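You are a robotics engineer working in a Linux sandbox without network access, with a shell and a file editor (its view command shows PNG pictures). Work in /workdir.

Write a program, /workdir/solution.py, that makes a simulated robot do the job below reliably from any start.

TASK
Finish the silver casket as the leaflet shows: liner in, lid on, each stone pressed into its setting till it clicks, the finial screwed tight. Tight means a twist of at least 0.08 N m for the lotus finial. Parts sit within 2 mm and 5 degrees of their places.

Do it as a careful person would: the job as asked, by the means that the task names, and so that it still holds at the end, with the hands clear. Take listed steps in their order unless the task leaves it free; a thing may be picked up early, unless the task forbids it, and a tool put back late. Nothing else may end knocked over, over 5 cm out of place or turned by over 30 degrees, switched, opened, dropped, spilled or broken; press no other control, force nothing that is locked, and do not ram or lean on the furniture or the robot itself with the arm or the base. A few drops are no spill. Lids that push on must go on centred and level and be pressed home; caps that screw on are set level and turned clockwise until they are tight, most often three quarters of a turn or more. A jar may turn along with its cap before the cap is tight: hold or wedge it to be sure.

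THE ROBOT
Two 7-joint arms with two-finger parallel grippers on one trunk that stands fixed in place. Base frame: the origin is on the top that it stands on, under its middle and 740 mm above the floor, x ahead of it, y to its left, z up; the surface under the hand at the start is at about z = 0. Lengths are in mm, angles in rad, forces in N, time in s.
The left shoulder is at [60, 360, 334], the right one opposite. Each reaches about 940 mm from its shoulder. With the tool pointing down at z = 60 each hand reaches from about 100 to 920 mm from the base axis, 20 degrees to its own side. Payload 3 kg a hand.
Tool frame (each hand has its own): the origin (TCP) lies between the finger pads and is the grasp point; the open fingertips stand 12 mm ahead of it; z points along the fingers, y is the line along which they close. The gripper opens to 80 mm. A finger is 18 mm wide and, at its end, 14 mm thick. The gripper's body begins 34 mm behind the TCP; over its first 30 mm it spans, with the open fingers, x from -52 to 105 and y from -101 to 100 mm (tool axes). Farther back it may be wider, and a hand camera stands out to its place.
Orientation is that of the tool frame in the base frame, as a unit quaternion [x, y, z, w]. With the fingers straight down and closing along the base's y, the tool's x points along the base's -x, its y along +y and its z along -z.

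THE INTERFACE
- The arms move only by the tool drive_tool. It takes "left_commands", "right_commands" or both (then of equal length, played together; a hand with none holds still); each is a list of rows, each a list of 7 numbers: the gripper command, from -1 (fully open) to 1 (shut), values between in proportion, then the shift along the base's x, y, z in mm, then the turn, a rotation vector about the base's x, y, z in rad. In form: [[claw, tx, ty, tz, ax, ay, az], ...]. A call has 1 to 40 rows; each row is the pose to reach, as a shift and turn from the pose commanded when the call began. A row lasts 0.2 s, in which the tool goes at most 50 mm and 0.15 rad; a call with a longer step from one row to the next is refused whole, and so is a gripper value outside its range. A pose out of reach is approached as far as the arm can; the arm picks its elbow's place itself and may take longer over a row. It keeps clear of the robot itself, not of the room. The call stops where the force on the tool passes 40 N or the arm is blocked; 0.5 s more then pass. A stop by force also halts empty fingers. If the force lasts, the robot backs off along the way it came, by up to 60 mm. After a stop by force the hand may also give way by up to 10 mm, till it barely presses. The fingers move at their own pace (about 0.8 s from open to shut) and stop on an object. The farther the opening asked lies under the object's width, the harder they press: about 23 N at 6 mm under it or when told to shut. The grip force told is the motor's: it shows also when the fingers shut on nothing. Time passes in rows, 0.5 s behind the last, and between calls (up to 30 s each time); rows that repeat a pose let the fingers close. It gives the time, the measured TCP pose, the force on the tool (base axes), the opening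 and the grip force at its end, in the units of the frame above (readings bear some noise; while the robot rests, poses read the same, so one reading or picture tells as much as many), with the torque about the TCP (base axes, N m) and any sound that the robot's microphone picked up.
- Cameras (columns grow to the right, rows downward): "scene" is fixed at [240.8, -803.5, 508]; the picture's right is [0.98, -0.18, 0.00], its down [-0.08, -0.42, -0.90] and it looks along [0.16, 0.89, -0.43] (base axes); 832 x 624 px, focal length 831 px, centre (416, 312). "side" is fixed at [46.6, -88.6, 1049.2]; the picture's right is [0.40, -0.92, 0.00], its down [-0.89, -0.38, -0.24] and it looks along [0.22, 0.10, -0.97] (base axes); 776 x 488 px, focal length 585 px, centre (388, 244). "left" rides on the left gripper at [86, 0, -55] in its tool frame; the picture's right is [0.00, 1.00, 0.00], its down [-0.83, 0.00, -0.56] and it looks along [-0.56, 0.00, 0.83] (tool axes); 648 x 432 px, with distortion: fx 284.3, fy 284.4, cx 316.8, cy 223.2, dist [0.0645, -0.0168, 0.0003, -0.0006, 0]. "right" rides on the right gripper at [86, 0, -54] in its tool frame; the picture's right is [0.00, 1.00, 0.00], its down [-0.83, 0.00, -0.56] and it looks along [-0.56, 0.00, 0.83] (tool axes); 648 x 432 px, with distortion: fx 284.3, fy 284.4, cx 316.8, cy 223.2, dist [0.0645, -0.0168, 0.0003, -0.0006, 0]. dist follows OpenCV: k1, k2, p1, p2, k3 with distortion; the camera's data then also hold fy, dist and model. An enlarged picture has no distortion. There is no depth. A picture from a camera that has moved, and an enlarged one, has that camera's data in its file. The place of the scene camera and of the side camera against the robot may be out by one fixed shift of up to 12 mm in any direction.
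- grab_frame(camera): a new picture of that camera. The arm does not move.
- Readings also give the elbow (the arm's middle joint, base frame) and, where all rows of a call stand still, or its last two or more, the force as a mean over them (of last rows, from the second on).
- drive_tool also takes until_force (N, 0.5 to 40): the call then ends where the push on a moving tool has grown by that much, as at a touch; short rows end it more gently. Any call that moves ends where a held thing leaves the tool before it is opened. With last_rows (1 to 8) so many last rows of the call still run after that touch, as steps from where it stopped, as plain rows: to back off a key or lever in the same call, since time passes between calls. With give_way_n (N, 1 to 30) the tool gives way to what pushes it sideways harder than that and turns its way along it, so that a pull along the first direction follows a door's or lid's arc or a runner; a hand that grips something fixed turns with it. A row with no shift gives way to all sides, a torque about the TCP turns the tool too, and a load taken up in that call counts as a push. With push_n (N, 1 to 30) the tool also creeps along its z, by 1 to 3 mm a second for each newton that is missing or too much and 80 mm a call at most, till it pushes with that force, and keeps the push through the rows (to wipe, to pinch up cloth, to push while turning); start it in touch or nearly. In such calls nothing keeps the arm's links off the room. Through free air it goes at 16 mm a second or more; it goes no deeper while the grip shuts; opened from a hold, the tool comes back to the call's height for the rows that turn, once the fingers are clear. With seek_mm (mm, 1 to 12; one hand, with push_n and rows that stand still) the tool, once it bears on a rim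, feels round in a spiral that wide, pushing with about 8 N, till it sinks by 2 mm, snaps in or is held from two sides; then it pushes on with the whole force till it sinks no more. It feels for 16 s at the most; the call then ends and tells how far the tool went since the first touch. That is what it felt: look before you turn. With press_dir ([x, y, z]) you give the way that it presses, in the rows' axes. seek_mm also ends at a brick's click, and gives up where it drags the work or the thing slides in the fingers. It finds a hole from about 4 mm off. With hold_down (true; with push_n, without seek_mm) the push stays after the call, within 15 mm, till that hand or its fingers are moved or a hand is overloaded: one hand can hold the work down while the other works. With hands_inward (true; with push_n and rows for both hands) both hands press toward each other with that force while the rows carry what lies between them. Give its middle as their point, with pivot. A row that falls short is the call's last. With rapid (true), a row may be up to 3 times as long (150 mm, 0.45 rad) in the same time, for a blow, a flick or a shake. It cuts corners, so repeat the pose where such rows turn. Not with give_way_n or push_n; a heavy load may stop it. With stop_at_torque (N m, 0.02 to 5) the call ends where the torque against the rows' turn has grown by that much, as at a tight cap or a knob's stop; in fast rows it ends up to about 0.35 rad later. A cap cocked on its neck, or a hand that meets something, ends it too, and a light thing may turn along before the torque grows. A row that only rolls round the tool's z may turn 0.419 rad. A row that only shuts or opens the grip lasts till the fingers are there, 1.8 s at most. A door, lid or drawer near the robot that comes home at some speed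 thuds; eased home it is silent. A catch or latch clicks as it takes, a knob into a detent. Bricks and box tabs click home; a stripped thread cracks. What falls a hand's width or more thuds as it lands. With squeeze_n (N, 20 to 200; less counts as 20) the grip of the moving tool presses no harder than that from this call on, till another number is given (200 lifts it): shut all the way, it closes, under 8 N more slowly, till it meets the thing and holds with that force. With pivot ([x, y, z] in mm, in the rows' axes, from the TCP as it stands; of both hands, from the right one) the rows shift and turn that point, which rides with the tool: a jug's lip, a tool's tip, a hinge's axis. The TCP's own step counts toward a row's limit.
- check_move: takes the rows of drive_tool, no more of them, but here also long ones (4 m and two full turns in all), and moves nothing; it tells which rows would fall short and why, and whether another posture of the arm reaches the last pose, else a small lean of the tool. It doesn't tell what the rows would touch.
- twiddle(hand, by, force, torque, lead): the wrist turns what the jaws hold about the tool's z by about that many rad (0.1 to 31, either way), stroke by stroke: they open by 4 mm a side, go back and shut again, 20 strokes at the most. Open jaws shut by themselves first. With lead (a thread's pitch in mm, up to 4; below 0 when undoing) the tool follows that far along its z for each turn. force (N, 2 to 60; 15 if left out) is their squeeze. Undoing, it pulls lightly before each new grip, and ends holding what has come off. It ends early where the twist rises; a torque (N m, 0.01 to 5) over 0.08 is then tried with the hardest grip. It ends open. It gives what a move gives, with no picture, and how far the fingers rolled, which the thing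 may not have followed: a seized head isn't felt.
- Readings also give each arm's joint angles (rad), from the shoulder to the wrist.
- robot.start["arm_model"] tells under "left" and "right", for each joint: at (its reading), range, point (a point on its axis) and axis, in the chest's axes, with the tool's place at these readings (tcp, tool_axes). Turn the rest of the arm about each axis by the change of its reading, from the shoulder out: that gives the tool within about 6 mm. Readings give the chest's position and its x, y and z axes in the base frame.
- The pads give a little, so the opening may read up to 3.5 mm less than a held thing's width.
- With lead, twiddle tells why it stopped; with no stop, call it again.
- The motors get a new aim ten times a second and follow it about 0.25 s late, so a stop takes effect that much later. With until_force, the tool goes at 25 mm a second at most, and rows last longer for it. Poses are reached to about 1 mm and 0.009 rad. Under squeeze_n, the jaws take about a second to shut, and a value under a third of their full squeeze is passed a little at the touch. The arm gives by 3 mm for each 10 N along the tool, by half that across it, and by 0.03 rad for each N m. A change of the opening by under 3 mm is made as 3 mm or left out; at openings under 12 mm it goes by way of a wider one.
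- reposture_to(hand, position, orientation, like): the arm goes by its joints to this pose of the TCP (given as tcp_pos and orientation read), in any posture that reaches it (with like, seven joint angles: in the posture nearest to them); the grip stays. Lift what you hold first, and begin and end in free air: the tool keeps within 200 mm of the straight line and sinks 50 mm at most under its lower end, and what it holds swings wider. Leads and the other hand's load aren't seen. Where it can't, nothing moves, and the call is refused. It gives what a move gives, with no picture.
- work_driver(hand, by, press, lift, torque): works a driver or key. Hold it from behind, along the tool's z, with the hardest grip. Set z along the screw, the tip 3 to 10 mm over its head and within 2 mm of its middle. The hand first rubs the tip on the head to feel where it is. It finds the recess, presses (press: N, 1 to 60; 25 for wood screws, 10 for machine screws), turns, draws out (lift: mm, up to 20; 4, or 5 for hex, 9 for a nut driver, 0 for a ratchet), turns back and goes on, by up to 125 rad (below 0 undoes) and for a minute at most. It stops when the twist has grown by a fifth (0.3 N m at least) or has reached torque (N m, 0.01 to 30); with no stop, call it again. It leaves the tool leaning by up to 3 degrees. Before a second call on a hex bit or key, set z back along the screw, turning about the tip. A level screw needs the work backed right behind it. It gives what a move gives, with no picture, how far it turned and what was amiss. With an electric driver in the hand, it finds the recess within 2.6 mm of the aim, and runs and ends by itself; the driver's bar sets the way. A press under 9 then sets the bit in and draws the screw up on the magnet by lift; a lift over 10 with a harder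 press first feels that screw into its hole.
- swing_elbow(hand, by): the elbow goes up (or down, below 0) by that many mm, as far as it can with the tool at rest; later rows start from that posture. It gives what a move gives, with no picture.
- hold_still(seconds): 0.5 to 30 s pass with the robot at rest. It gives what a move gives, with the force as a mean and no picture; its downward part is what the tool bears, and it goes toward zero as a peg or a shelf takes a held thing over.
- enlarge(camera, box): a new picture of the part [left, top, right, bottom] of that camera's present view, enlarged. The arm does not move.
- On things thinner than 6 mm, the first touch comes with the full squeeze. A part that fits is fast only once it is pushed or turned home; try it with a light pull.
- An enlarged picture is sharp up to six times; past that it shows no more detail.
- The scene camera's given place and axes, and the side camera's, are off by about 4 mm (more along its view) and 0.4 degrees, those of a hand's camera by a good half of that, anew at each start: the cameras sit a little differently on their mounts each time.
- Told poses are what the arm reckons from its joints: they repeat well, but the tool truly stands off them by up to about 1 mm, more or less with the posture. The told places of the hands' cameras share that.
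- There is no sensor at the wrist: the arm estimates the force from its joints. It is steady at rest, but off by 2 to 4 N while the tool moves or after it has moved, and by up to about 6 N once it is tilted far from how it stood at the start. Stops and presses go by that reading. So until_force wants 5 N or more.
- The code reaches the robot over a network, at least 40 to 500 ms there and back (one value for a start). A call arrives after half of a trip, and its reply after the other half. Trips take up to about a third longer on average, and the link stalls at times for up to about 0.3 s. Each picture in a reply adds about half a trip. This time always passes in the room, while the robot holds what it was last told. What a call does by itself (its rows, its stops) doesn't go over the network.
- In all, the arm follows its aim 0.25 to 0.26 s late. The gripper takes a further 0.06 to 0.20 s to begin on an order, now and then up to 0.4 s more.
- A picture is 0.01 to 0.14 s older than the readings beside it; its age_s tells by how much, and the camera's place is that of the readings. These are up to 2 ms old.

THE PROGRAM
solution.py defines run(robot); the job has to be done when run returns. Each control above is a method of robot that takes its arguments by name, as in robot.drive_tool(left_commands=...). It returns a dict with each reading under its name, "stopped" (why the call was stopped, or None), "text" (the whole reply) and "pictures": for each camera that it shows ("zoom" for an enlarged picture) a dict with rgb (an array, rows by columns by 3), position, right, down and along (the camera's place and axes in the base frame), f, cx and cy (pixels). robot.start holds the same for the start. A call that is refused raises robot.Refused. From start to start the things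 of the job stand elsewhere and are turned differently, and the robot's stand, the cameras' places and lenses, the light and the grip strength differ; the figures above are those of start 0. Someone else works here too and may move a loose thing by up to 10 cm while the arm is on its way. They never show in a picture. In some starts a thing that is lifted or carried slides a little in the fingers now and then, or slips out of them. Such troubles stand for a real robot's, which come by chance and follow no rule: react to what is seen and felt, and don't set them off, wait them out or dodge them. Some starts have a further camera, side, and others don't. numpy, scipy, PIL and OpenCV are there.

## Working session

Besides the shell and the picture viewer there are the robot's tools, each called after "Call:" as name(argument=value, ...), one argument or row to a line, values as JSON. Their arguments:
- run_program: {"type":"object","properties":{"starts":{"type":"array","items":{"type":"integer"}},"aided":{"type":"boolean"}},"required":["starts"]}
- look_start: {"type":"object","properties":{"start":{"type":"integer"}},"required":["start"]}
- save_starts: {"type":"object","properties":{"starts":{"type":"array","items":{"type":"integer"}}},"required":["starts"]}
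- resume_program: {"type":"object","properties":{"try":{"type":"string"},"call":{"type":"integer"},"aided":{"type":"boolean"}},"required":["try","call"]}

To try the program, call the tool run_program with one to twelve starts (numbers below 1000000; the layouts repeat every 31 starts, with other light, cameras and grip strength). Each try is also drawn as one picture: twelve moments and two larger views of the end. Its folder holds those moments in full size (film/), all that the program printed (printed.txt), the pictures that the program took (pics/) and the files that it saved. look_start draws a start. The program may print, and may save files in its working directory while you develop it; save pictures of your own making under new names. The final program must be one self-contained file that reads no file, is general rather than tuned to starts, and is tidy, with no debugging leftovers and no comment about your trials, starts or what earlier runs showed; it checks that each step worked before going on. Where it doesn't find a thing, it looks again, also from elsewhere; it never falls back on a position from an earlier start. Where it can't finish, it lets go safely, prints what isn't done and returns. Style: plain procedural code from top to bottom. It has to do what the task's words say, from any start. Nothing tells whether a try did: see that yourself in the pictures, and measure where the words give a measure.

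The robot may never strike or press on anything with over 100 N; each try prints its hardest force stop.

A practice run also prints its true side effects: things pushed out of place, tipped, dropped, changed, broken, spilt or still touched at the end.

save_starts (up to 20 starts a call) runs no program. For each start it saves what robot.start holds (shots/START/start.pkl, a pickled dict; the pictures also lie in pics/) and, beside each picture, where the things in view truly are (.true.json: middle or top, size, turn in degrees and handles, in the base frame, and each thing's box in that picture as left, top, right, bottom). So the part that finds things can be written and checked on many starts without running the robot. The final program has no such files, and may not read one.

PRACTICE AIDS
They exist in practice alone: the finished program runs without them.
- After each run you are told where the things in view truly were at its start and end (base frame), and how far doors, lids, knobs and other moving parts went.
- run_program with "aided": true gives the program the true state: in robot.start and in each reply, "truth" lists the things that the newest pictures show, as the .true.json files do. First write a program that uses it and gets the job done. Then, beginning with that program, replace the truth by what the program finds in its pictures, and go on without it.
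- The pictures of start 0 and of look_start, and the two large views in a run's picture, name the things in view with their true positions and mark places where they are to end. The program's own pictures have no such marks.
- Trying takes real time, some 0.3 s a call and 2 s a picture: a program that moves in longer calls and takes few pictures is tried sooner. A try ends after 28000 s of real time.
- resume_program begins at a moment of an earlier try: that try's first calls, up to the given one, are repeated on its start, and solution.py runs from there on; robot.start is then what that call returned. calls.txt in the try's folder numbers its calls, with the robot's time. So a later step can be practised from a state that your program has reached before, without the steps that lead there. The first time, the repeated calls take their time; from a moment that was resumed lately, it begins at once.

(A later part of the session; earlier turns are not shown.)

Call:
run_program(
  starts=[200,201,202,203,204,205],
)

```text
start 200: the program ran to its end; ended at 1538 s after 995 calls; force stops 0; side effects: none; picture: runs/059_start200/film.png
truly, at the start (base frame, mm): velvet liner middle [363.0, 221.0, 14.0], turned 20.0 degrees; casket lid middle [347.0, 342.0, 16.0], turned -9.0 degrees; oval turquoise middle [142.0, 90.0, 6.0], turned 149.0 degrees; oval turquoise middle [354.0, 111.0, 6.0], turned 101.0 degrees; square amethyst middle [441.0, -109.0, 5.0], turned 154.0 degrees; square amethyst middle [141.0, -18.0, 5.0], turned 17.0 degrees; round garnet middle [64.0, -113.0, 5.0], turned -151.0 degrees; round garnet middle [120.0, -102.0, 5.0], turned 119.0 degrees; round garnet middle [174.0, -48.0, 5.0], turned -11.0 degrees; round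 garnet middle [294.0, -131.0, 13.0], turned 19.0 degrees; lotus finial middle [257.0, -35.0, 10.0], turned 90.0 degrees; leaflet middle [594.0, 78.0, 133.0], turned -92.0 degrees; leaflet middle [564.0, -510.0, 133.0], turned -90.0 degrees; teal-stone link middle [353.0, -342.0, 25.0], turned -90.0 degrees; teal-stone link middle [293.0, -342.0, 25.0], turned -90.0 degrees; link rest middle [290.0, -342.0, 7.0], turned -90.0 degrees
truly, at the end (base frame, mm): velvet liner middle [263.0, 59.0, 30.0], turned 90.0 degrees; casket lid middle [264.0, 59.0, 62.0], turned -89.0 degrees; oval turquoise middle [263.0, 90.0, 62.0], turned 91.0 degrees; oval turquoise middle [264.0, 28.0, 62.0], turned 91.0 degrees; square amethyst middle [236.0, 59.0, 61.0], turned 1.0 degrees; square amethyst middle [292.0, 60.0, 61.0], turned 1.0 degrees; round garnet middle [235.0, 13.0, 61.0], turned -49.0 degrees; round garnet middle [292.0, 106.0, 61.0], turned 135.0 degrees; round garnet middle [234.0, 105.0, 61.0], turned -11.0 degrees; round garnet middle [293.0, 14.0, 61.0], turned 106.0 degrees; lotus finial middle [264.0, 59.0, 87.0], turned -96.0 degrees; teal-stone link middle [353.0, -342.0, 25.0], turned -90.0 degrees; leaflet middle [564.0, -510.0, 133.0], turned -90.0 degrees; teal-stone link middle [293.0, -342.0, 25.0], turned -90.0 degrees; leaflet middle [594.0, 78.0, 133.0], turned -92.0 degrees

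start 201: the program ran to its end; ended at 1403 s after 825 calls; force stops 0; side effects: none; picture: runs/059_start201/film.png
truly, at the start (base frame, mm): velvet liner middle [390.0, 66.0, 14.0], turned 44.0 degrees; casket lid middle [374.0, 241.0, 16.0], turned 28.0 degrees; oval turquoise middle [311.0, -305.0, 6.0], turned 71.0 degrees; oval turquoise middle [209.0, -123.0, 14.0], turned -2.0 degrees; square amethyst middle [400.0, -138.0, 5.0], turned 70.0 degrees; square amethyst middle [166.0, -190.0, 5.0], turned 108.0 degrees; round garnet middle [444.0, -166.0, 5.0], turned -27.0 degrees; round garnet middle [400.0, -79.0, 5.0], turned -114.0 degrees; round garnet middle [235.0, -236.0, 13.0], turned -30.0 degrees; round garnet middle [400.0, -46.0, 5.0], turned -80.0 degrees; lotus finial middle [121.0, -171.0, 11.0], turned -45.0 degrees; leaflet middle [600.0, -75.0, 133.0], turned -94.0 degrees; leaflet middle [564.0, -560.0, 133.0], turned -90.0 degrees; teal-stone link middle [353.0, -392.0, 25.0], turned -90.0 degrees; teal-stone link middle [293.0, -392.0, 25.0], turned -90.0 degrees; link rest middle [290.0, -392.0, 7.0], turned -90.0 degrees
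truly, at the end (base frame, mm): velvet liner middle [263.0, 11.0, 30.0], turned -90.0 degrees; casket lid middle [263.0, 11.0, 62.0], turned -89.0 degrees; oval turquoise middle [263.0, -20.0, 62.0], turned 91.0 degrees; oval turquoise middle [262.0, 42.0, 62.0], turned -89.0 degrees; square amethyst middle [291.0, 11.0, 61.0], turned -89.0 degrees; square amethyst middle [235.0, 10.0, 61.0], turned 91.0 degrees; round garnet middle [233.0, 56.0, 61.0], turned 154.0 degrees; round garnet middle [234.0, -36.0, 61.0], turned 179.0 degrees; round garnet middle [292.0, -35.0, 61.0], turned -22.0 degrees; round garnet middle [291.0, 57.0, 61.0], turned 179.0 degrees; lotus finial middle [263.0, 11.0, 87.0], turned 109.0 degrees; teal-stone link middle [353.0, -392.0, 25.0], turned -90.0 degrees; teal-stone link middle [293.0, -392.0, 25.0], turned -90.0 degrees; leaflet middle [600.0, -75.0, 133.0], turned -94.0 degrees

start 202: the program ran to its end; ended at 2055 s after 1231 calls; force stops 0; side effects: none; picture: runs/059_start202/film.png
truly, at the start (base frame, mm): velvet liner middle [380.0, 195.0, 14.0], turned 102.0 degrees; casket lid middle [347.0, 329.0, 16.0], turned 9.0 degrees; oval turquoise middle [152.0, -110.0, 6.0], turned 161.0 degrees; oval turquoise middle [287.0, 199.0, 6.0], turned 4.0 degrees; square amethyst middle [118.0, -4.0, 5.0], turned 38.0 degrees; square amethyst middle [323.0, -182.0, 13.0], turned 41.0 degrees; round garnet middle [366.0, 30.0, 5.0], turned -40.0 degrees; round garnet middle [185.0, 38.0, 5.0], turned -114.0 degrees; round garnet middle [413.0, -178.0, 5.0], turned -10.0 degrees; round garnet middle [428.0, -17.0, 5.0], turned -70.0 degrees; lotus finial middle [343.0, -228.0, 11.0], turned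 91.0 degrees; leaflet middle [562.0, 19.0, 133.0], turned -90.0 degrees; leaflet middle [564.0, -510.0, 133.0], turned -90.0 degrees; teal-stone link middle [353.0, -342.0, 25.0], turned -90.0 degrees; teal-stone link middle [293.0, -342.0, 25.0], turned -90.0 degrees; link rest middle [290.0, -342.0, 7.0], turned -90.0 degrees
truly, at the end (base frame, mm): velvet liner middle [263.0, 60.0, 30.0], turned -89.0 degrees; casket lid middle [263.0, 60.0, 62.0], turned -89.0 degrees; oval turquoise middle [264.0, 29.0, 62.0], turned 91.0 degrees; oval turquoise middle [262.0, 91.0, 62.0], turned -88.0 degrees; square amethyst middle [235.0, 59.0, 61.0], turned -179.0 degrees; square amethyst middle [291.0, 60.0, 61.0], turned -89.0 degrees; round garnet middle [293.0, 14.0, 61.0], turned -40.0 degrees; round garnet middle [233.0, 105.0, 61.0], turned 45.0 degrees; round garnet middle [235.0, 13.0, 61.0], turned 178.0 degrees; round garnet middle [291.0, 106.0, 61.0], turned -40.0 degrees; lotus finial middle [263.0, 60.0, 87.0], turned -92.0 degrees; teal-stone link middle [353.0, -342.0, 25.0], turned -90.0 degrees; leaflet middle [564.0, -510.0, 133.0], turned -90.0 degrees; teal-stone link middle [293.0, -342.0, 25.0], turned -90.0 degrees

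start 203: the program ran to its end; ended at 1736 s after 1110 calls; force stops 0; side effects: none; picture: runs/059_start203/film.png
truly, at the start (base frame, mm): velvet liner middle [391.0, 204.0, 14.0], turned 43.0 degrees; casket lid middle [198.0, 275.0, 16.0], turned -37.0 degrees; oval turquoise middle [363.0, 37.0, 6.0], turned 179.0 degrees; oval turquoise middle [134.0, 15.0, 6.0], turned -74.0 degrees; square amethyst middle [404.0, -69.0, 5.0], turned -150.0 degrees; square amethyst middle [140.0, -78.0, 5.0], turned 59.0 degrees; round garnet middle [266.0, -141.0, 13.0], turned -104.0 degrees; round garnet middle [411.0, 21.0, 5.0], turned -168.0 degrees; round garnet middle [488.0, -138.0, 5.0], turned 85.0 degrees; round garnet middle [245.0, -245.0, 5.0], turned -147.0 degrees; lotus finial middle [387.0, -219.0, 11.0], turned 158.0 degrees; leaflet middle [607.0, 113.0, 133.0], turned -86.0 degrees; teal-stone link middle [353.0, -342.0, 25.0], turned -90.0 degrees; leaflet middle [564.0, -510.0, 133.0], turned -90.0 degrees; teal-stone link middle [293.0, -342.0, 25.0], turned -90.0 degrees; link rest middle [290.0, -342.0, 7.0], turned -90.0 degrees
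truly, at the end (base frame, mm): velvet liner middle [263.0, 59.0, 30.0], turned 90.0 degrees; casket lid middle [263.0, 59.0, 62.0], turned -89.0 degrees; oval turquoise middle [264.0, 28.0, 62.0], turned -89.0 degrees; oval turquoise middle [263.0, 90.0, 62.0], turned -90.0 degrees; square amethyst middle [235.0, 59.0, 61.0], turned 1.0 degrees; square amethyst middle [291.0, 60.0, 61.0], turned -89.0 degrees; round garnet middle [293.0, 14.0, 61.0], turned 130.0 degrees; round garnet middle [292.0, 106.0, 61.0], turned -33.0 degrees; round garnet middle [234.0, 105.0, 61.0], turned -158.0 degrees; round garnet middle [235.0, 13.0, 61.0], turned -4.0 degrees; lotus finial middle [263.0, 59.0, 87.0], turned 130.0 degrees; teal-stone link middle [353.0, -342.0, 25.0], turned -90.0 degrees; leaflet middle [564.0, -510.0, 133.0], turned -90.0 degrees; leaflet middle [607.0, 113.0, 133.0], turned -86.0 degrees; teal-stone link middle [293.0, -342.0, 25.0], turned -90.0 degrees

start 204: the program ran to its end; ended at 1505 s after 1000 calls; force stops 0; side effects: none; picture: runs/059_start204/film.png
truly, at the start (base frame, mm): velvet liner middle [337.0, 210.0, 14.0], turned -104.0 degrees; casket lid middle [231.0, 372.0, 16.0], turned 12.0 degrees; oval turquoise middle [172.0, -179.0, 6.0], turned 37.0 degrees; oval turquoise middle [362.0, -6.0, 14.0], turned -107.0 degrees; square amethyst middle [310.0, 86.0, 5.0], turned -79.0 degrees; square amethyst middle [176.0, 280.0, 5.0], turned -25.0 degrees; round garnet middle [295.0, -225.0, 5.0], turned 174.0 degrees; round garnet middle [413.0, -122.0, 5.0], turned -94.0 degrees; round garnet middle [409.0, -181.0, 5.0], turned -10.0 degrees; round garnet middle [226.0, -125.0, 13.0], turned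 -103.0 degrees; lotus finial middle [307.0, -49.0, 19.0], turned -56.0 degrees; leaflet middle [500.0, 170.0, 133.0], turned -89.0 degrees; leaflet middle [514.0, -460.0, 133.0], turned -90.0 degrees; teal-stone link middle [303.0, -292.0, 25.0], turned -90.0 degrees; teal-stone link middle [243.0, -292.0, 25.0], turned -90.0 degrees; link rest middle [240.0, -292.0, 7.0], turned -90.0 degrees
truly, at the end (base frame, mm): velvet liner middle [212.0, 110.0, 30.0], turned 90.0 degrees; casket lid middle [212.0, 109.0, 62.0], turned -89.0 degrees; oval turquoise middle [212.0, 140.0, 62.0], turned -89.0 degrees; oval turquoise middle [213.0, 78.0, 62.0], turned -89.0 degrees; square amethyst middle [240.0, 110.0, 61.0], turned 91.0 degrees; square amethyst middle [184.0, 109.0, 61.0], turned -89.0 degrees; round garnet middle [241.0, 156.0, 61.0], turned -83.0 degrees; round garnet middle [184.0, 63.0, 61.0], turned 70.0 degrees; round garnet middle [183.0, 155.0, 61.0], turned 162.0 degrees; round garnet middle [242.0, 64.0, 61.0], turned 144.0 degrees; lotus finial middle [212.0, 109.0, 87.0], turned -27.0 degrees; leaflet middle [500.0, 170.0, 133.0], turned -89.0 degrees; leaflet middle [514.0, -460.0, 133.0], turned -90.0 degrees; teal-stone link middle [303.0, -292.0, 25.0], turned -90.0 degrees; teal-stone link middle [243.0, -292.0, 25.0], turned -90.0 degrees

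start 205: the program ran to its end; ended at 2122 s after 1357 calls; force stops 0; side effects: none; picture: runs/059_start205/film.png
truly, at the start (base frame, mm): velvet liner middle [99.0, 152.0, 14.0], turned -87.0 degrees; casket lid middle [214.0, 372.0, 16.0], turned 39.0 degrees; oval turquoise middle [415.0, 193.0, 6.0], turned -42.0 degrees; oval turquoise middle [154.0, -192.0, 6.0], turned -63.0 degrees; square amethyst middle [398.0, 131.0, 5.0], turned -49.0 degrees; square amethyst middle [419.0, -5.0, 5.0], turned 40.0 degrees; round garnet middle [286.0, -173.0, 5.0], turned -169.0 degrees; round garnet middle [147.0, -2.0, 5.0], turned 92.0 degrees; round garnet middle [284.0, 203.0, 5.0], turned 85.0 degrees; round garnet middle [247.0, -61.0, 13.0], turned -33.0 degrees; lotus finial middle [435.0, -126.0, 11.0], turned -147.0 degrees; leaflet middle [583.0, 6.0, 133.0], turned -90.0 degrees; teal-stone link middle [353.0, -292.0, 25.0], turned -90.0 degrees; sorting board middle [298.0, -59.0, 4.0], turned -83.0 degrees; leaflet middle [564.0, -460.0, 133.0], turned -90.0 degrees; teal-stone link middle [293.0, -292.0, 25.0], turned -90.0 degrees
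truly, at the end (base frame, mm): velvet liner middle [264.0, 110.0, 30.0], turned -90.0 degrees; casket lid middle [264.0, 110.0, 62.0], turned 91.0 degrees; oval turquoise middle [263.0, 141.0, 62.0], turned -90.0 degrees; oval turquoise middle [264.0, 79.0, 62.0], turned 90.0 degrees; square amethyst middle [292.0, 110.0, 61.0], turned -89.0 degrees; square amethyst middle [236.0, 110.0, 61.0], turned -179.0 degrees; round garnet middle [235.0, 64.0, 61.0], turned 161.0 degrees; round garnet middle [292.0, 156.0, 61.0], turned 104.0 degrees; round garnet middle [293.0, 64.0, 61.0], turned -2.0 degrees; round garnet middle [234.0, 156.0, 61.0], turned -180.0 degrees; lotus finial middle [264.0, 110.0, 87.0], turned 36.0 degrees; leaflet middle [564.0, -460.0, 133.0], turned -90.0 degrees; teal-stone link middle [353.0, -292.0, 25.0], turned -90.0 degrees; teal-stone link middle [293.0, -292.0, 25.0], turned -90.0 degrees; link rest middle [290.0, -292.0, 7.0], turned -90.0 degrees
```

```bash
cd /workdir; for s in 200 201 202 203 204 205; do echo "== $s"; cat runs/059_start$s/printed.txt | cut -c1-250; done; ls runs/059_start200; sed -n 420,900p solution.py
```

```text
== 200
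== 201
== 202
== 203
== 204
== 205
calls.txt
film
film.png
pics
printed.txt
solution.py
def lower(hand, depth, stride=3.0, force=9):
    """Lowers the tool gently by depth or until it touches. True if it touched."""
    return not nudge(hand, (0, 0, -depth), stride=stride, until_force=force)


def rise(hand, z):
    """Takes the tool straight up to the height z, as far as the arm can."""
    if tool(hand)[2, 3] < z - 3:
        nudge(hand, (0, 0, z - tool(hand)[2, 3]))


def tool_path(hand, start, end, count):
    """The postures and the tool's poses on the way from one posture to another."""
    q = np.linspace(start, end, count)
    return q, [pose(p, axes) for p, axes in zip(*forward(hand, q)[:2])]


def hand_points(hand):
    """Points round the hand and what it holds, in the tool's frame."""
    points = [HAND_BODY, finger_points(state["opening"][hand])]
    if state["held"] and state["held"][0] == hand:
        points.append(corners(*state["held"][1:]))
    return np.vstack(points)


def swing_is_clear(hand, start, end):
    """Whether the hand and the arm stay well clear while the joints go from start to end."""
    q, tools = tool_path(hand, start, end, 30)
    return clearance(tools, hand_points(hand), 16).min() > 25 and arm_clearance(hand, q).min() > -5


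def glide(hand, target, q):
    """Leads the tool along the way that it takes when the joints go to q. True if it got there."""
    joints = reading(hand, "joint angles")
    tools = tool_path(hand, joints, q, int(np.clip(np.abs(q - joints).max() / 0.05, 4, 39)))[1][1:-1] + [target]
    try:
        if can_reach(hand, tools):
            call("drive_tool", **rows_for(hand, [difference(tool(hand), T) for T in tools]))
    except state["robot"].Refused:
        return False
    return apart(tool(hand), target)[0] < 5


def swing(hand, target, q):
    """Takes the arm by its joints to the target, in the posture q. True if it got there."""
    try:
        call("reposture_to", hand=hand, position=target[:3, 3].tolist(), like=q.tolist(),
             orientation=Rotation.from_matrix(target[:3, :3]).as_quat().tolist())
    except state["robot"].Refused as refusal:
        return False
    return apart(tool(hand), target)[0] < 5


def swing_by_stages(hand, target, q):
    """The same swing in short stages, which the arm takes where it refuses the whole."""
    stages, tools = tool_path(hand, reading(hand, "joint angles"), q, 7)
    return all(swing(hand, T, stage) for T, stage in zip(tools[1:-1] + [target], stages[1:]))


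def raised(hand, target, q, z):
    """The target and its posture carried straight up to the height z; None if out of reach."""
    top = at_height(target, max(z, target[2, 3]))
    for height in np.linspace(target[2, 3], top[2, 3], 5)[1:]:
        rows, reached = solve_joints(hand, at_height(target, height)[None], q[None], 9, relax=0.03)
        q = rows[0]
        if not reached[0]:
            return None
    return top, q


def gates(hand, T, q):
    """Roomy poses at travelling height that a free, straight line joins to the pose T with the
    posture q, each with the posture there; the nearest first."""
    top = at_height(T, max(TRANSITS[0], T[2, 3]))
    exits = np.vstack([(0, 0, 0), lattice((60, 120, 200), (0, 40, -40, 80, -80), (0, 25))])    # how far, which way, tilt
    ends = np.array([shift(*top[:3, 3]) @ turn(z=way) @ shift(far, 0, tilt) @ turn(y=-tilt) @ turn(z=-way) @ pose(axes=T[:3, :3])
                     for far, way, tilt in exits])
    q, points, good = np.tile(q, (len(ends), 1)), hand_points(hand), True
    free = [clearance([T], point[None], 2)[0] > 0 for point in points]      # the map overstates the arms' bases
    for share in np.linspace(0, 1, 11)[1:]:
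        tools = T + share * (ends - T)
        q, reached = solve_joints(hand, tools, q, 7, relax=0.04)
        good = good & reached & (clearance(tools, points[free], 2) > 0) & (arm_clearance(hand, q) > 0)
    tightness = (exits @ (1, 0, 12) + 300 * (clearance(ends, points, 40) < 10) + 400 * (q[:, 5] < -0.35)
                 + 300 * (arm_clearance(hand, q, 80) < 0) + 300 * (shoulder_gap(hand, q) < 270))
    good &= clearance(ends, points, 2) > 0
    return [(ends[i], q[i]) for i in np.argsort(tightness) if good[i]]


def line_to(hand, target):
    """The tool's poses on the straight line to the target."""
    step, spin = difference(tool(hand), target)
    return [varied(tool(hand), share * np.r_[step, np.degrees(spin)]) for share in np.linspace(0, 1, 16)]


def line_clearance(hand, target):
    """How far the hand stays over the obstacles on the straight line to the target."""
    return clearance(line_to(hand, target), hand_points(hand), 8).min()


def steer(hand, target):
    """Moves the tool in a straight line, slowly where it passes close by things. True if it got there."""
    return apart(tool(hand), target)[0] < 3 or move(hand, target, stride=30 if line_clearance(hand, target) > 4 else 4)


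def come_out(hand):
    """Takes the tool from among the things up to travelling height."""
    for end, _ in gates(hand, tool(hand), reading(hand, "joint angles"))[:5]:
        if apart(tool(hand), end)[0] < 3 or can_reach(hand, line_to(hand, end)) and steer(hand, end):
            break


def swing_over(hand, target, q):
    """Takes the tool through free air, no higher than it has to, to a place right over the target."""
    come_out(hand)
    state["gate"], way = tool(hand), (target, q)
    for z in TRANSITS:
        way = raised(hand, target, q, z) or way
        rise(hand, z)
        if swing_is_clear(hand, reading(hand, "joint angles"), way[1]):
            return swing(hand, *way) or swing_by_stages(hand, *way) or glide(hand, *way)
    return False


def waypoint(hand, x, y, z):
    """Swings the hand to a free place on its own side, if need be from high over the bench."""
    target = shift(x, SIDE[hand] * y, z) @ downward(SIDE[hand] * np.degrees(np.arctan2(y - 360, x - 60)))
    q = postures(hand, [target])[0][0]
    if swing_over(hand, target, q):
        return True
    hand_back_off(hand)
    if tool(hand)[2, 3] < 400:          # it is caught under its shoulder, where it was freer lower down
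        steer(hand, state["gate"])
        return False
    level = pose(tool(hand)[:3, 3], downward(0)[:3, :3])
    return swing(hand, level, postures(hand, [level])[0][0]) and swing_over(hand, target, q)


def hand_back_off(hand):
    """Draws the hand up and toward the free middle of its reach, by a level way if it cannot rise."""
    rise(hand, 430)
    middle = pose((430, SIDE[hand] * 250, 430), tool(hand)[:3, :3])
    if not move(hand, middle):
        level = at_height(middle, tool(hand)[2, 3] - 10)
        if clearance(line_to(hand, level)[3:], hand_points(hand), 2).min() > 4 and move(hand, level):
            move(hand, middle)


def park(hand):
    if not state["parked"][hand]:
        state["parked"][hand] = (waypoint(hand, *PARKING)
                                 or any(waypoint(hand, 400, 150, z) for z in (170, 400)) and waypoint(hand, *PARKING))
    if not state["parked"][hand]:
        raise Stuck(f"the {hand} arm cannot be moved out of the way")


def way_is_clear(hand, target):
    """Whether the hand can take a short, straight step to the target without it or its arm coming near a thing."""
    joints = reading(hand, "joint angles")[None]
    before, after = arm_clearance(hand, np.vstack([joints, solve_joints(hand, target[None], joints, 8)[0]]))
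    return after >= min(before, 0) and line_clearance(hand, target) > 4 and can_reach(hand, [target])


def travel(hand, target, q, height=0):
    """Parks the other arm and brings this one to that height over the target, where its posture
    is to be q. True if it got there and can go on down."""
    park(HANDS[hand == "left"])
    state["parked"][hand] = False
    end = shift(z=height) @ target
    near = apart(tool(hand), end)[0] < 30 and (np.abs(reading(hand, "joint angles") - q) < [0.5] * 6 + [1.7]).all()
    if near and line_clearance(hand, end) > 4 and can_reach(hand, [end, target]) and move(hand, end):
        return True
    way_in = next(iter(gates(hand, end, q)), None)
    if way_in and (swing_over(hand, *way_in)
                   or waypoint(hand, 400, 150, 170 if state["held"] else 400) and swing_over(hand, *way_in)):
        if can_reach(hand, [way_in[0], end, target]):
            straight = np.linalg.norm(way_in[0][:2, 3] - end[:2, 3]) < 1
            if (straight or steer(hand, way_in[0])) and steer(hand, end):
                return True
    state["refused"][hand].append(q)
    return False


def travel_to_any(targets, costs=None, hands=HANDS):
    """Brings a hand to the easiest of the tool poses. Gives the hand, or None."""
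    costs = body_crowding(targets) + (0 if costs is None else np.array(costs))
    options = []
    for hand in hands:
        q, effort = postures(hand, targets)
        total = costs + effort + 0.7 * state["parked"][hand]
        options += [(total[i], hand, i, q[i]) for i in np.flatnonzero(np.isfinite(total))]
    for _, hand, i, q in sorted(options, key=lambda option: option[0])[:6]:
        if travel(hand, targets[i], q):
            return hand
    return None


# ---------------------------------------------------------------- pictures

def told_camera(picture):
    return pose(picture["position"], np.array([picture["right"], picture["down"], picture["along"]]).T)


def make_view(hand, picture):
    """A hand camera's picture, with the tool's pose and the calibrated camera's pose."""
    holder = told_camera(picture) @ inverse(state["told mount"][hand])
    smooth = cv2.GaussianBlur(np.asarray(picture["rgb"], np.float32), (0, 0), 0.8)
    view = dict(picture, hand=hand, tool=holder, camera=holder @ state["mount"][hand],
                opening=float(reading(hand, "width")), log=np.log(smooth + 12))
    grain = np.median(np.linalg.norm(np.diff(view["log"], axis=0), axis=2))
    return dict(view, free=unobstructed(view), grain=grain)


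def project(view, points):
    """Where points of the base frame fall in a view, in pixels."""
    seen = apply(inverse(view["camera"]), points)
    depth = np.maximum(seen[..., 2], 1)
    x, y = seen[..., 0] / depth, seen[..., 1] / depth
    if view.get("dist") is not None:
        k1, k2, p1, p2, k3 = view["dist"]
        r2 = np.minimum(x * x + y * y, 2.5)
        gain = 1 + r2 * (k1 + r2 * (k2 + r2 * k3))
        x, y = (x * gain + 2 * p1 * x * y + p2 * (r2 + 2 * x * x),
                y * gain + 2 * p2 * x * y + p1 * (r2 + 2 * y * y))
    return np.stack([view["cx"] + view["f"] * x, view["cy"] + view.get("fy", view["f"]) * y], -1) - 0.5


def sample(image, pixels):
    """The image's values at an array of pixels (rows by columns by 2)."""
    return cv2.remap(image, pixels.astype(np.float32), None, cv2.INTER_LINEAR, borderMode=cv2.BORDER_REPLICATE)


def unobstructed(view):
    """The part of a view that the hand's own fingers leave free."""
    mask = np.zeros(view["rgb"].shape[:2], np.uint8)
    mask[5:-3, 4:-4] = 1
    inner = view["opening"] / 2 - 0.4
    for side in (1, -1):
        for block in (lattice([-9.4, 9.4], [inner, inner + 16], [-7, 12.2]),
                      np.vstack([lattice([-11, 11], [inner + 8, inner + 21], [-5]),
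                                 lattice([-12, 12], [inner + 14, inner + 32], [-40])])):
            outline = project(view, apply(view["tool"], block * [1, side, 1]))
            cv2.fillConvexPoly(mask, cv2.convexHull(outline.astype(np.int32)), 0)
    return mask


def wide_view(hand):
    return make_view(hand, call("grab_frame", camera=hand)["pictures"][hand])


def close_view(hand, points, margin):
    """An enlarged view of the points, with a margin round them."""
    lens = dict(state["lens"][hand], camera=tool(hand) @ state["mount"][hand])
    sideways = margin * np.vstack([lens["camera"][:3, :2].T, -lens["camera"][:3, :2].T])
    pixels = project(lens, points[:, None] + sideways).reshape(-1, 2)
    size = np.array(lens["rgb"].shape[1::-1])
    low = np.clip(pixels.min(0), 0, size - 40)
    high = np.clip(pixels.max(0), low + 40, size)
    reply = call("enlarge", camera=hand, box=[int(v) for v in (*low, *high)])
    return make_view(hand, reply["pictures"]["zoom"])


# ---------------------------------------------------------------- fitting shapes to pictures

COMPASS = oval(1, 1, 0, count=48)[:, 0, :2]     # directions in a picture


def varied(T, change):
    """The pose T, shifted by the first three numbers and turned about its origin by the last three."""
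    return pose(T[:3, 3] + change[:3], turn(*change[3:6])[:3, :3] @ T[:3, :3])


def placed(T, edges):
    return np.stack([apply(T, edges[:, 0]), edges[:, 1] @ T[:3, :3].T], 1)


def magnification(view, point):
    """Pixels to the mm at that point."""
    return view["f"] / max(apply(inverse(view["camera"]), point)[2], 20)


def edge_pixels(view, edges):
    """Where edge points fall in a view, and the edges' normals there."""
    pixels = project(view, edges[:, 0])
    along = unit(project(view, edges[:, 0] + 0.1 * edges[:, 1]) - pixels)
    return pixels, along[:, ::-1] * [1, -1]


def nearest_edges(view, edges, reach):
    """For each edge point: the clearest edge that the picture has within reach, its normal, and
    a weight that is zero where the point is hidden or has no edge near it."""
    pixels, normals = edge_pixels(view, edges)
    reach = max(1.5, reach * magnification(view, edges[:, 0].mean(0)))
    steps = np.arange(-reach - 1, reach + 1.1, 0.5)
    across = pixels[:, None] + steps[:, None] * normals[:, None]
    profile = sum(sample(view["log"], across + k * normals[:, None, ::-1] * [1, -1]) for k in (-2, 0, 2)) / 3
    slope, steps = np.linalg.norm(profile[:, 2:] - profile[:, :-2], axis=2), steps[1:-1]
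    crests = (slope[:, 1:-1] >= np.maximum(slope[:, :-2], slope[:, 2:])) * slope[:, 1:-1]
    best = (crests * np.exp(-0.5 * (steps[1:-1] / reach) ** 2)).argmax(1) + 1
    before, peak, after = (slope[np.arange(len(best)), best + k] for k in (-1, 0, 1))
    offset = steps[best] + 0.25 * np.clip((before - after) / np.minimum(before - 2 * peak + after, -1e-6), -2, 2)
    shown = sample(view["free"], pixels[:, None])[:, 0] > 0
    weight = shown * (peak >= np.maximum(before, after)) * np.clip((peak - 2 * view["grain"]) / 0.05, 0, 1)
    return pixels + offset[:, None] * normals, normals, weight, shown


def crispness(view, edges):
    """For each edge point in sight, how surely (0 to 1) the picture has a crisp edge right there."""
    pixels, normals = edge_pixels(view, edges)
    normals = normals[:, None] * magnification(view, edges[:, 0].mean(0))
    across = pixels[:, None] + np.linspace(-0.55, 0.55, 23)[:, None] * normals
    profile = np.mean([sample(view["log"], across + k * normals[..., ::-1] * [1, -1]) for k in np.linspace(-0.6, 0.6, 7)], 0)
    slope = np.linalg.norm(profile[:, 4:] - profile[:, :-4], axis=2)
    crest = slope[:, 6:13].max(1) - np.maximum(slope[:, :7].min(1), slope[:, 12:].min(1))
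    return np.tanh(np.maximum(crest, 0) / 0.04)[sample(view["free"], pixels[:, None])[:, 0] > 0]


def fit_edges(model, spread, reaches):
    """Fits the numbers of a model, which gives pairs of a view and edges, to the pictures.
    Gives the numbers and the share of the visible edge points that then lie on an edge, in the
    direction in which that share is least."""
    x = np.zeros(len(spread))
    for reach in reaches:
        matches = [nearest_edges(view, edges, reach) for view, edges in model(x)]

        def gaps(numbers):
            return np.concatenate([
                ((project(view, edges[:, 0]) - match[0]) * match[1]).sum(1) / magnification(view, edges[:, 0].mean(0))
                for (view, edges), match in zip(model(numbers), matches)])

        normals, weights, shown = (np.concatenate([match[k] for match in matches]) for k in (1, 2, 3))
        scale = max(0.08, reach / 5)
        x = least_squares(lambda numbers: np.r_[np.arcsinh(gaps(numbers) / scale) * weights, 2 * numbers / spread],
                          x, max_nfev=8, x_scale=np.array(spread, float)).x
    facing = (COMPASS @ normals.T) ** 4
    hits = facing @ ((np.abs(gaps(x)) < 0.35) & (weights > 0.1))
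    return x, (hits / np.maximum(facing @ shown, 0.3 * facing.sum(1))).min()


def edge_scores(views, shape, start, changes, blur):
    """How well a shape's edges fit the views, blurred by so many mm, at each change of the start pose."""
    axes = Rotation.from_rotvec(changes[:, 3:], degrees=True).as_matrix() @ start[:3, :3]
    scores = 0
    for view in views:
        edges = shape(view, start)
        sigma = np.clip(blur * magnification(view, start[:3, 3]), 0.8, 9)
        image = cv2.GaussianBlur(view["log"], (0, 0), sigma) * np.float32(sigma / 8)
        pixels = project(view, edges[:, 0] @ axes.transpose(0, 2, 1) + (start[:3, 3] + changes[:, :3])[:, None])
        normals = edge_pixels(view, placed(start, edges))[1]
        slope = (sample(cv2.Sobel(image, -1, 1, 0), pixels) * normals[:, :1]
                 + sample(cv2.Sobel(image, -1, 0, 1), pixels) * normals[:, 1:])
        scores = scores + (np.tanh(np.linalg.norm(slope, axis=2) / 0.06) * sample(view["free"], pixels)).mean(1)
    return scores


def search_edges(views, shape, start, spread):
    """Searches widely round the start pose for the pose at which a shape's edges fit best."""
    spread = np.array(spread, float)
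    for count in (1500, 800, 400, 400, 300, 300, 300):
        changes = state["random"].normal(size=(count, 6)) * spread
        best = changes[np.argsort(-edge_scores(views, shape, start, changes, 0.3 * spread[:2].max()))[:20]]
        start, spread = varied(start, best.mean(0)), np.maximum(1.2 * best.std(0), 0.5 * spread)
    return start


def slide_edges(views, shape, start, step):
    """Tries all level shifts of a pose by up to 18 steps. Gives the best score and its pose."""
    steps = np.arange(-18, 19) * step
    changes = np.pad(lattice(steps, steps, [0]), ((0, 0), (0, 3)))
    scores = edge_scores(views, shape, start, changes, 0.6 * step)
    return scores.max(), varied(start, changes[scores.argmax()])


def finger_edges(opening):
    lines = [((8.3, 1.5, 11.2), (8.3, 12, 11.3)), ((-9, 1, -4.05), (-9, 7, -4.05)), ((9, 9.25, -4), (9, 9.25, 9)),
             ((9, 14.2, -4), (9, 14.1, 9)), ((-7, 7.9, -4.5), (7, 7.9, -4.5)), ((9, 10, -4.7), (9, 13.5, -4.7))]
    return np.vstack([line(*(np.array(ends) + [0, opening / 2, -1.1]) * [1, side, 1], 0.9)
                      for ends in lines for side in (1, -1)])


def calibrate(hand):
    """Finds how the camera sits on the hand, from where it sees the open and the shut fingers."""
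    views = []
    for opening in (80, 8):
        set_opening(hand, opening)
        call("hold_still", seconds=0.5)
        views.append(close_view(hand, apply(tool(hand), finger_edges(opening)[:, 0]), 9))
        views[-1]["free"][5:-5, 5:-5] = 1
    state["mount"][hand] = finger_mount(views, state["told mount"][hand])


def finger_mount(views, told):
    """The camera's pose in the tool's frame, fitted to views of the fingers."""
    views, fits = [dict(view, camera=told) for view in views], []
    while len(fits) < 2 or len(fits) < 6 and max(fit[0] for fit in fits) < 0.85:
        start = search_edges(views, lambda view, T: finger_edges(view["opening"]), np.eye(4), [2.5, 2.5, 2.5, 0, 0, 0])

        def model(x):
            fingers = varied(start, np.r_[x[:3], x[3] * told[:3, 2]])
            return [(view, placed(fingers, finger_edges(view["opening"] + slack))) for view, slack in zip(views, x[4:])]

        x, quality = fit_edges(model, [3, 3, 3, 0.15, 0.05, 0.3], [1.0, 0.6, 0.4])
        fits.append((quality, inverse(varied(start, np.r_[x[:3], x[3] * told[:3, 2]])) @ told))
    quality, mount = max(fits, key=lambda fit: fit[0])
    return mount if quality > 0.5 else told


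# ---------------------------------------------------------------- surveying the bench

def squares(z):
    """The middles of the map's squares at the height z."""
    return np.dstack([MAP_X, MAP_Y, np.full(MAP_X.shape, z)])


def colours_at(view, points):
    """A view's log colours at a sheet of points, and where the view shows them."""
    pixels = project(view, points)
    return sample(view["log"], pixels), sample(view["free"], pixels) > 0


def from_above(view, z):
    """The same for the map's squares at the height z, less the bench's own colour."""
    colours, shown = colours_at(view, squares(z))
    middle = shown & (MAP_X > 40) & (MAP_X < 420) & (np.abs(MAP_Y) < 390)
    return colours - np.median(colours[middle if middle.sum() > 500 else shown], 0), shown


def consensus(maps, shown, share=0.5):
    """On each square, the value that this share of the views that show it stay under."""
    ordered = np.sort(np.where(shown, maps, np.inf), 0)
    place = np.maximum(np.sum(shown, 0) - 1, 0) * share
    pair = [np.take_along_axis(ordered, index.astype(int)[None], 0)[0] for index in (np.floor(place), np.ceil(place))]
    return np.where(np.any(shown, 0), (pair[0] + pair[1]) / 2, 0).astype(np.float32)


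def edge_field(views, points):
    """The edges that the views agree on at a sheet of points, their directions as doubled angles."""
    field, weight = 0, 0.5
    for view in views:
        colours, shown = colours_at(view, points)
        gx, gy = cv2.Sobel(colours, -1, 0, 1) / 8, cv2.Sobel(colours, -1, 1, 0) / 8
        doubled = ((gx + 1j * gy) ** 2).mean(2)
        shown = cv2.erode(shown.astype(np.uint8), disc(2))
        field, weight = field + shown * doubled / (np.abs(doubled) + 0.04 ** 2), weight + shown
    return field / weight


def outline_scores(field, edges, yaws):
    """For each square the best match of the edges with the field, and the yaw that gives it."""
    reach = int(np.abs(edges[:, 0, :2]).max() * 1.5 / CELL) + 2
    field = [cv2.GaussianBlur(part.astype(np.float32), (0, 0), 0.6) for part in (field.real, field.imag)]
    best, best_yaws = np.full(field[0].shape, -np.inf, np.float32), 0 * field[0]
    for yaw in yaws:
        points, along = (edges[..., :2] @ [1, 1j] * np.exp(1j * np.radians(yaw))).T
        kernel = np.zeros((2 * reach + 1,) * 2, np.complex64)
        np.add.at(kernel, (np.rint(points.real / CELL).astype(int) + reach,
                           np.rint(points.imag / CELL).astype(int) + reach), -along ** 2 / len(edges))
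        scores = cv2.filter2D(field[0], -1, kernel.real.copy()) + cv2.filter2D(field[1], -1, kernel.imag.copy())
        best_yaws[scores > best] = yaw
        best = np.maximum(best, scores)
    return best, best_yaws


def peaks(scores, count, spacing, least):
    """The squares with the highest scores, at least spacing apart."""
    scores, found = scores.copy(), []
    while len(found) < count and scores.max() > least:
        at = np.unravel_index(scores.argmax(), scores.shape)
        found.append(at)
        scores[np.hypot(MAP_X - MAP_X[at], MAP_Y - MAP_Y[at]) < spacing] = -np.inf
    return found


def covered(part, margin):
    mask = np.any([footprint(apply(part["pose"], solid)) for solid in SOLIDS[part["kind"]]], 0)
    return cv2.dilate(mask.astype(np.uint8), disc(margin)) > 0


def blurred(image, sigma):
    return cv2.GaussianBlur(image.astype(np.float32), (0, 0), sigma / CELL)
```

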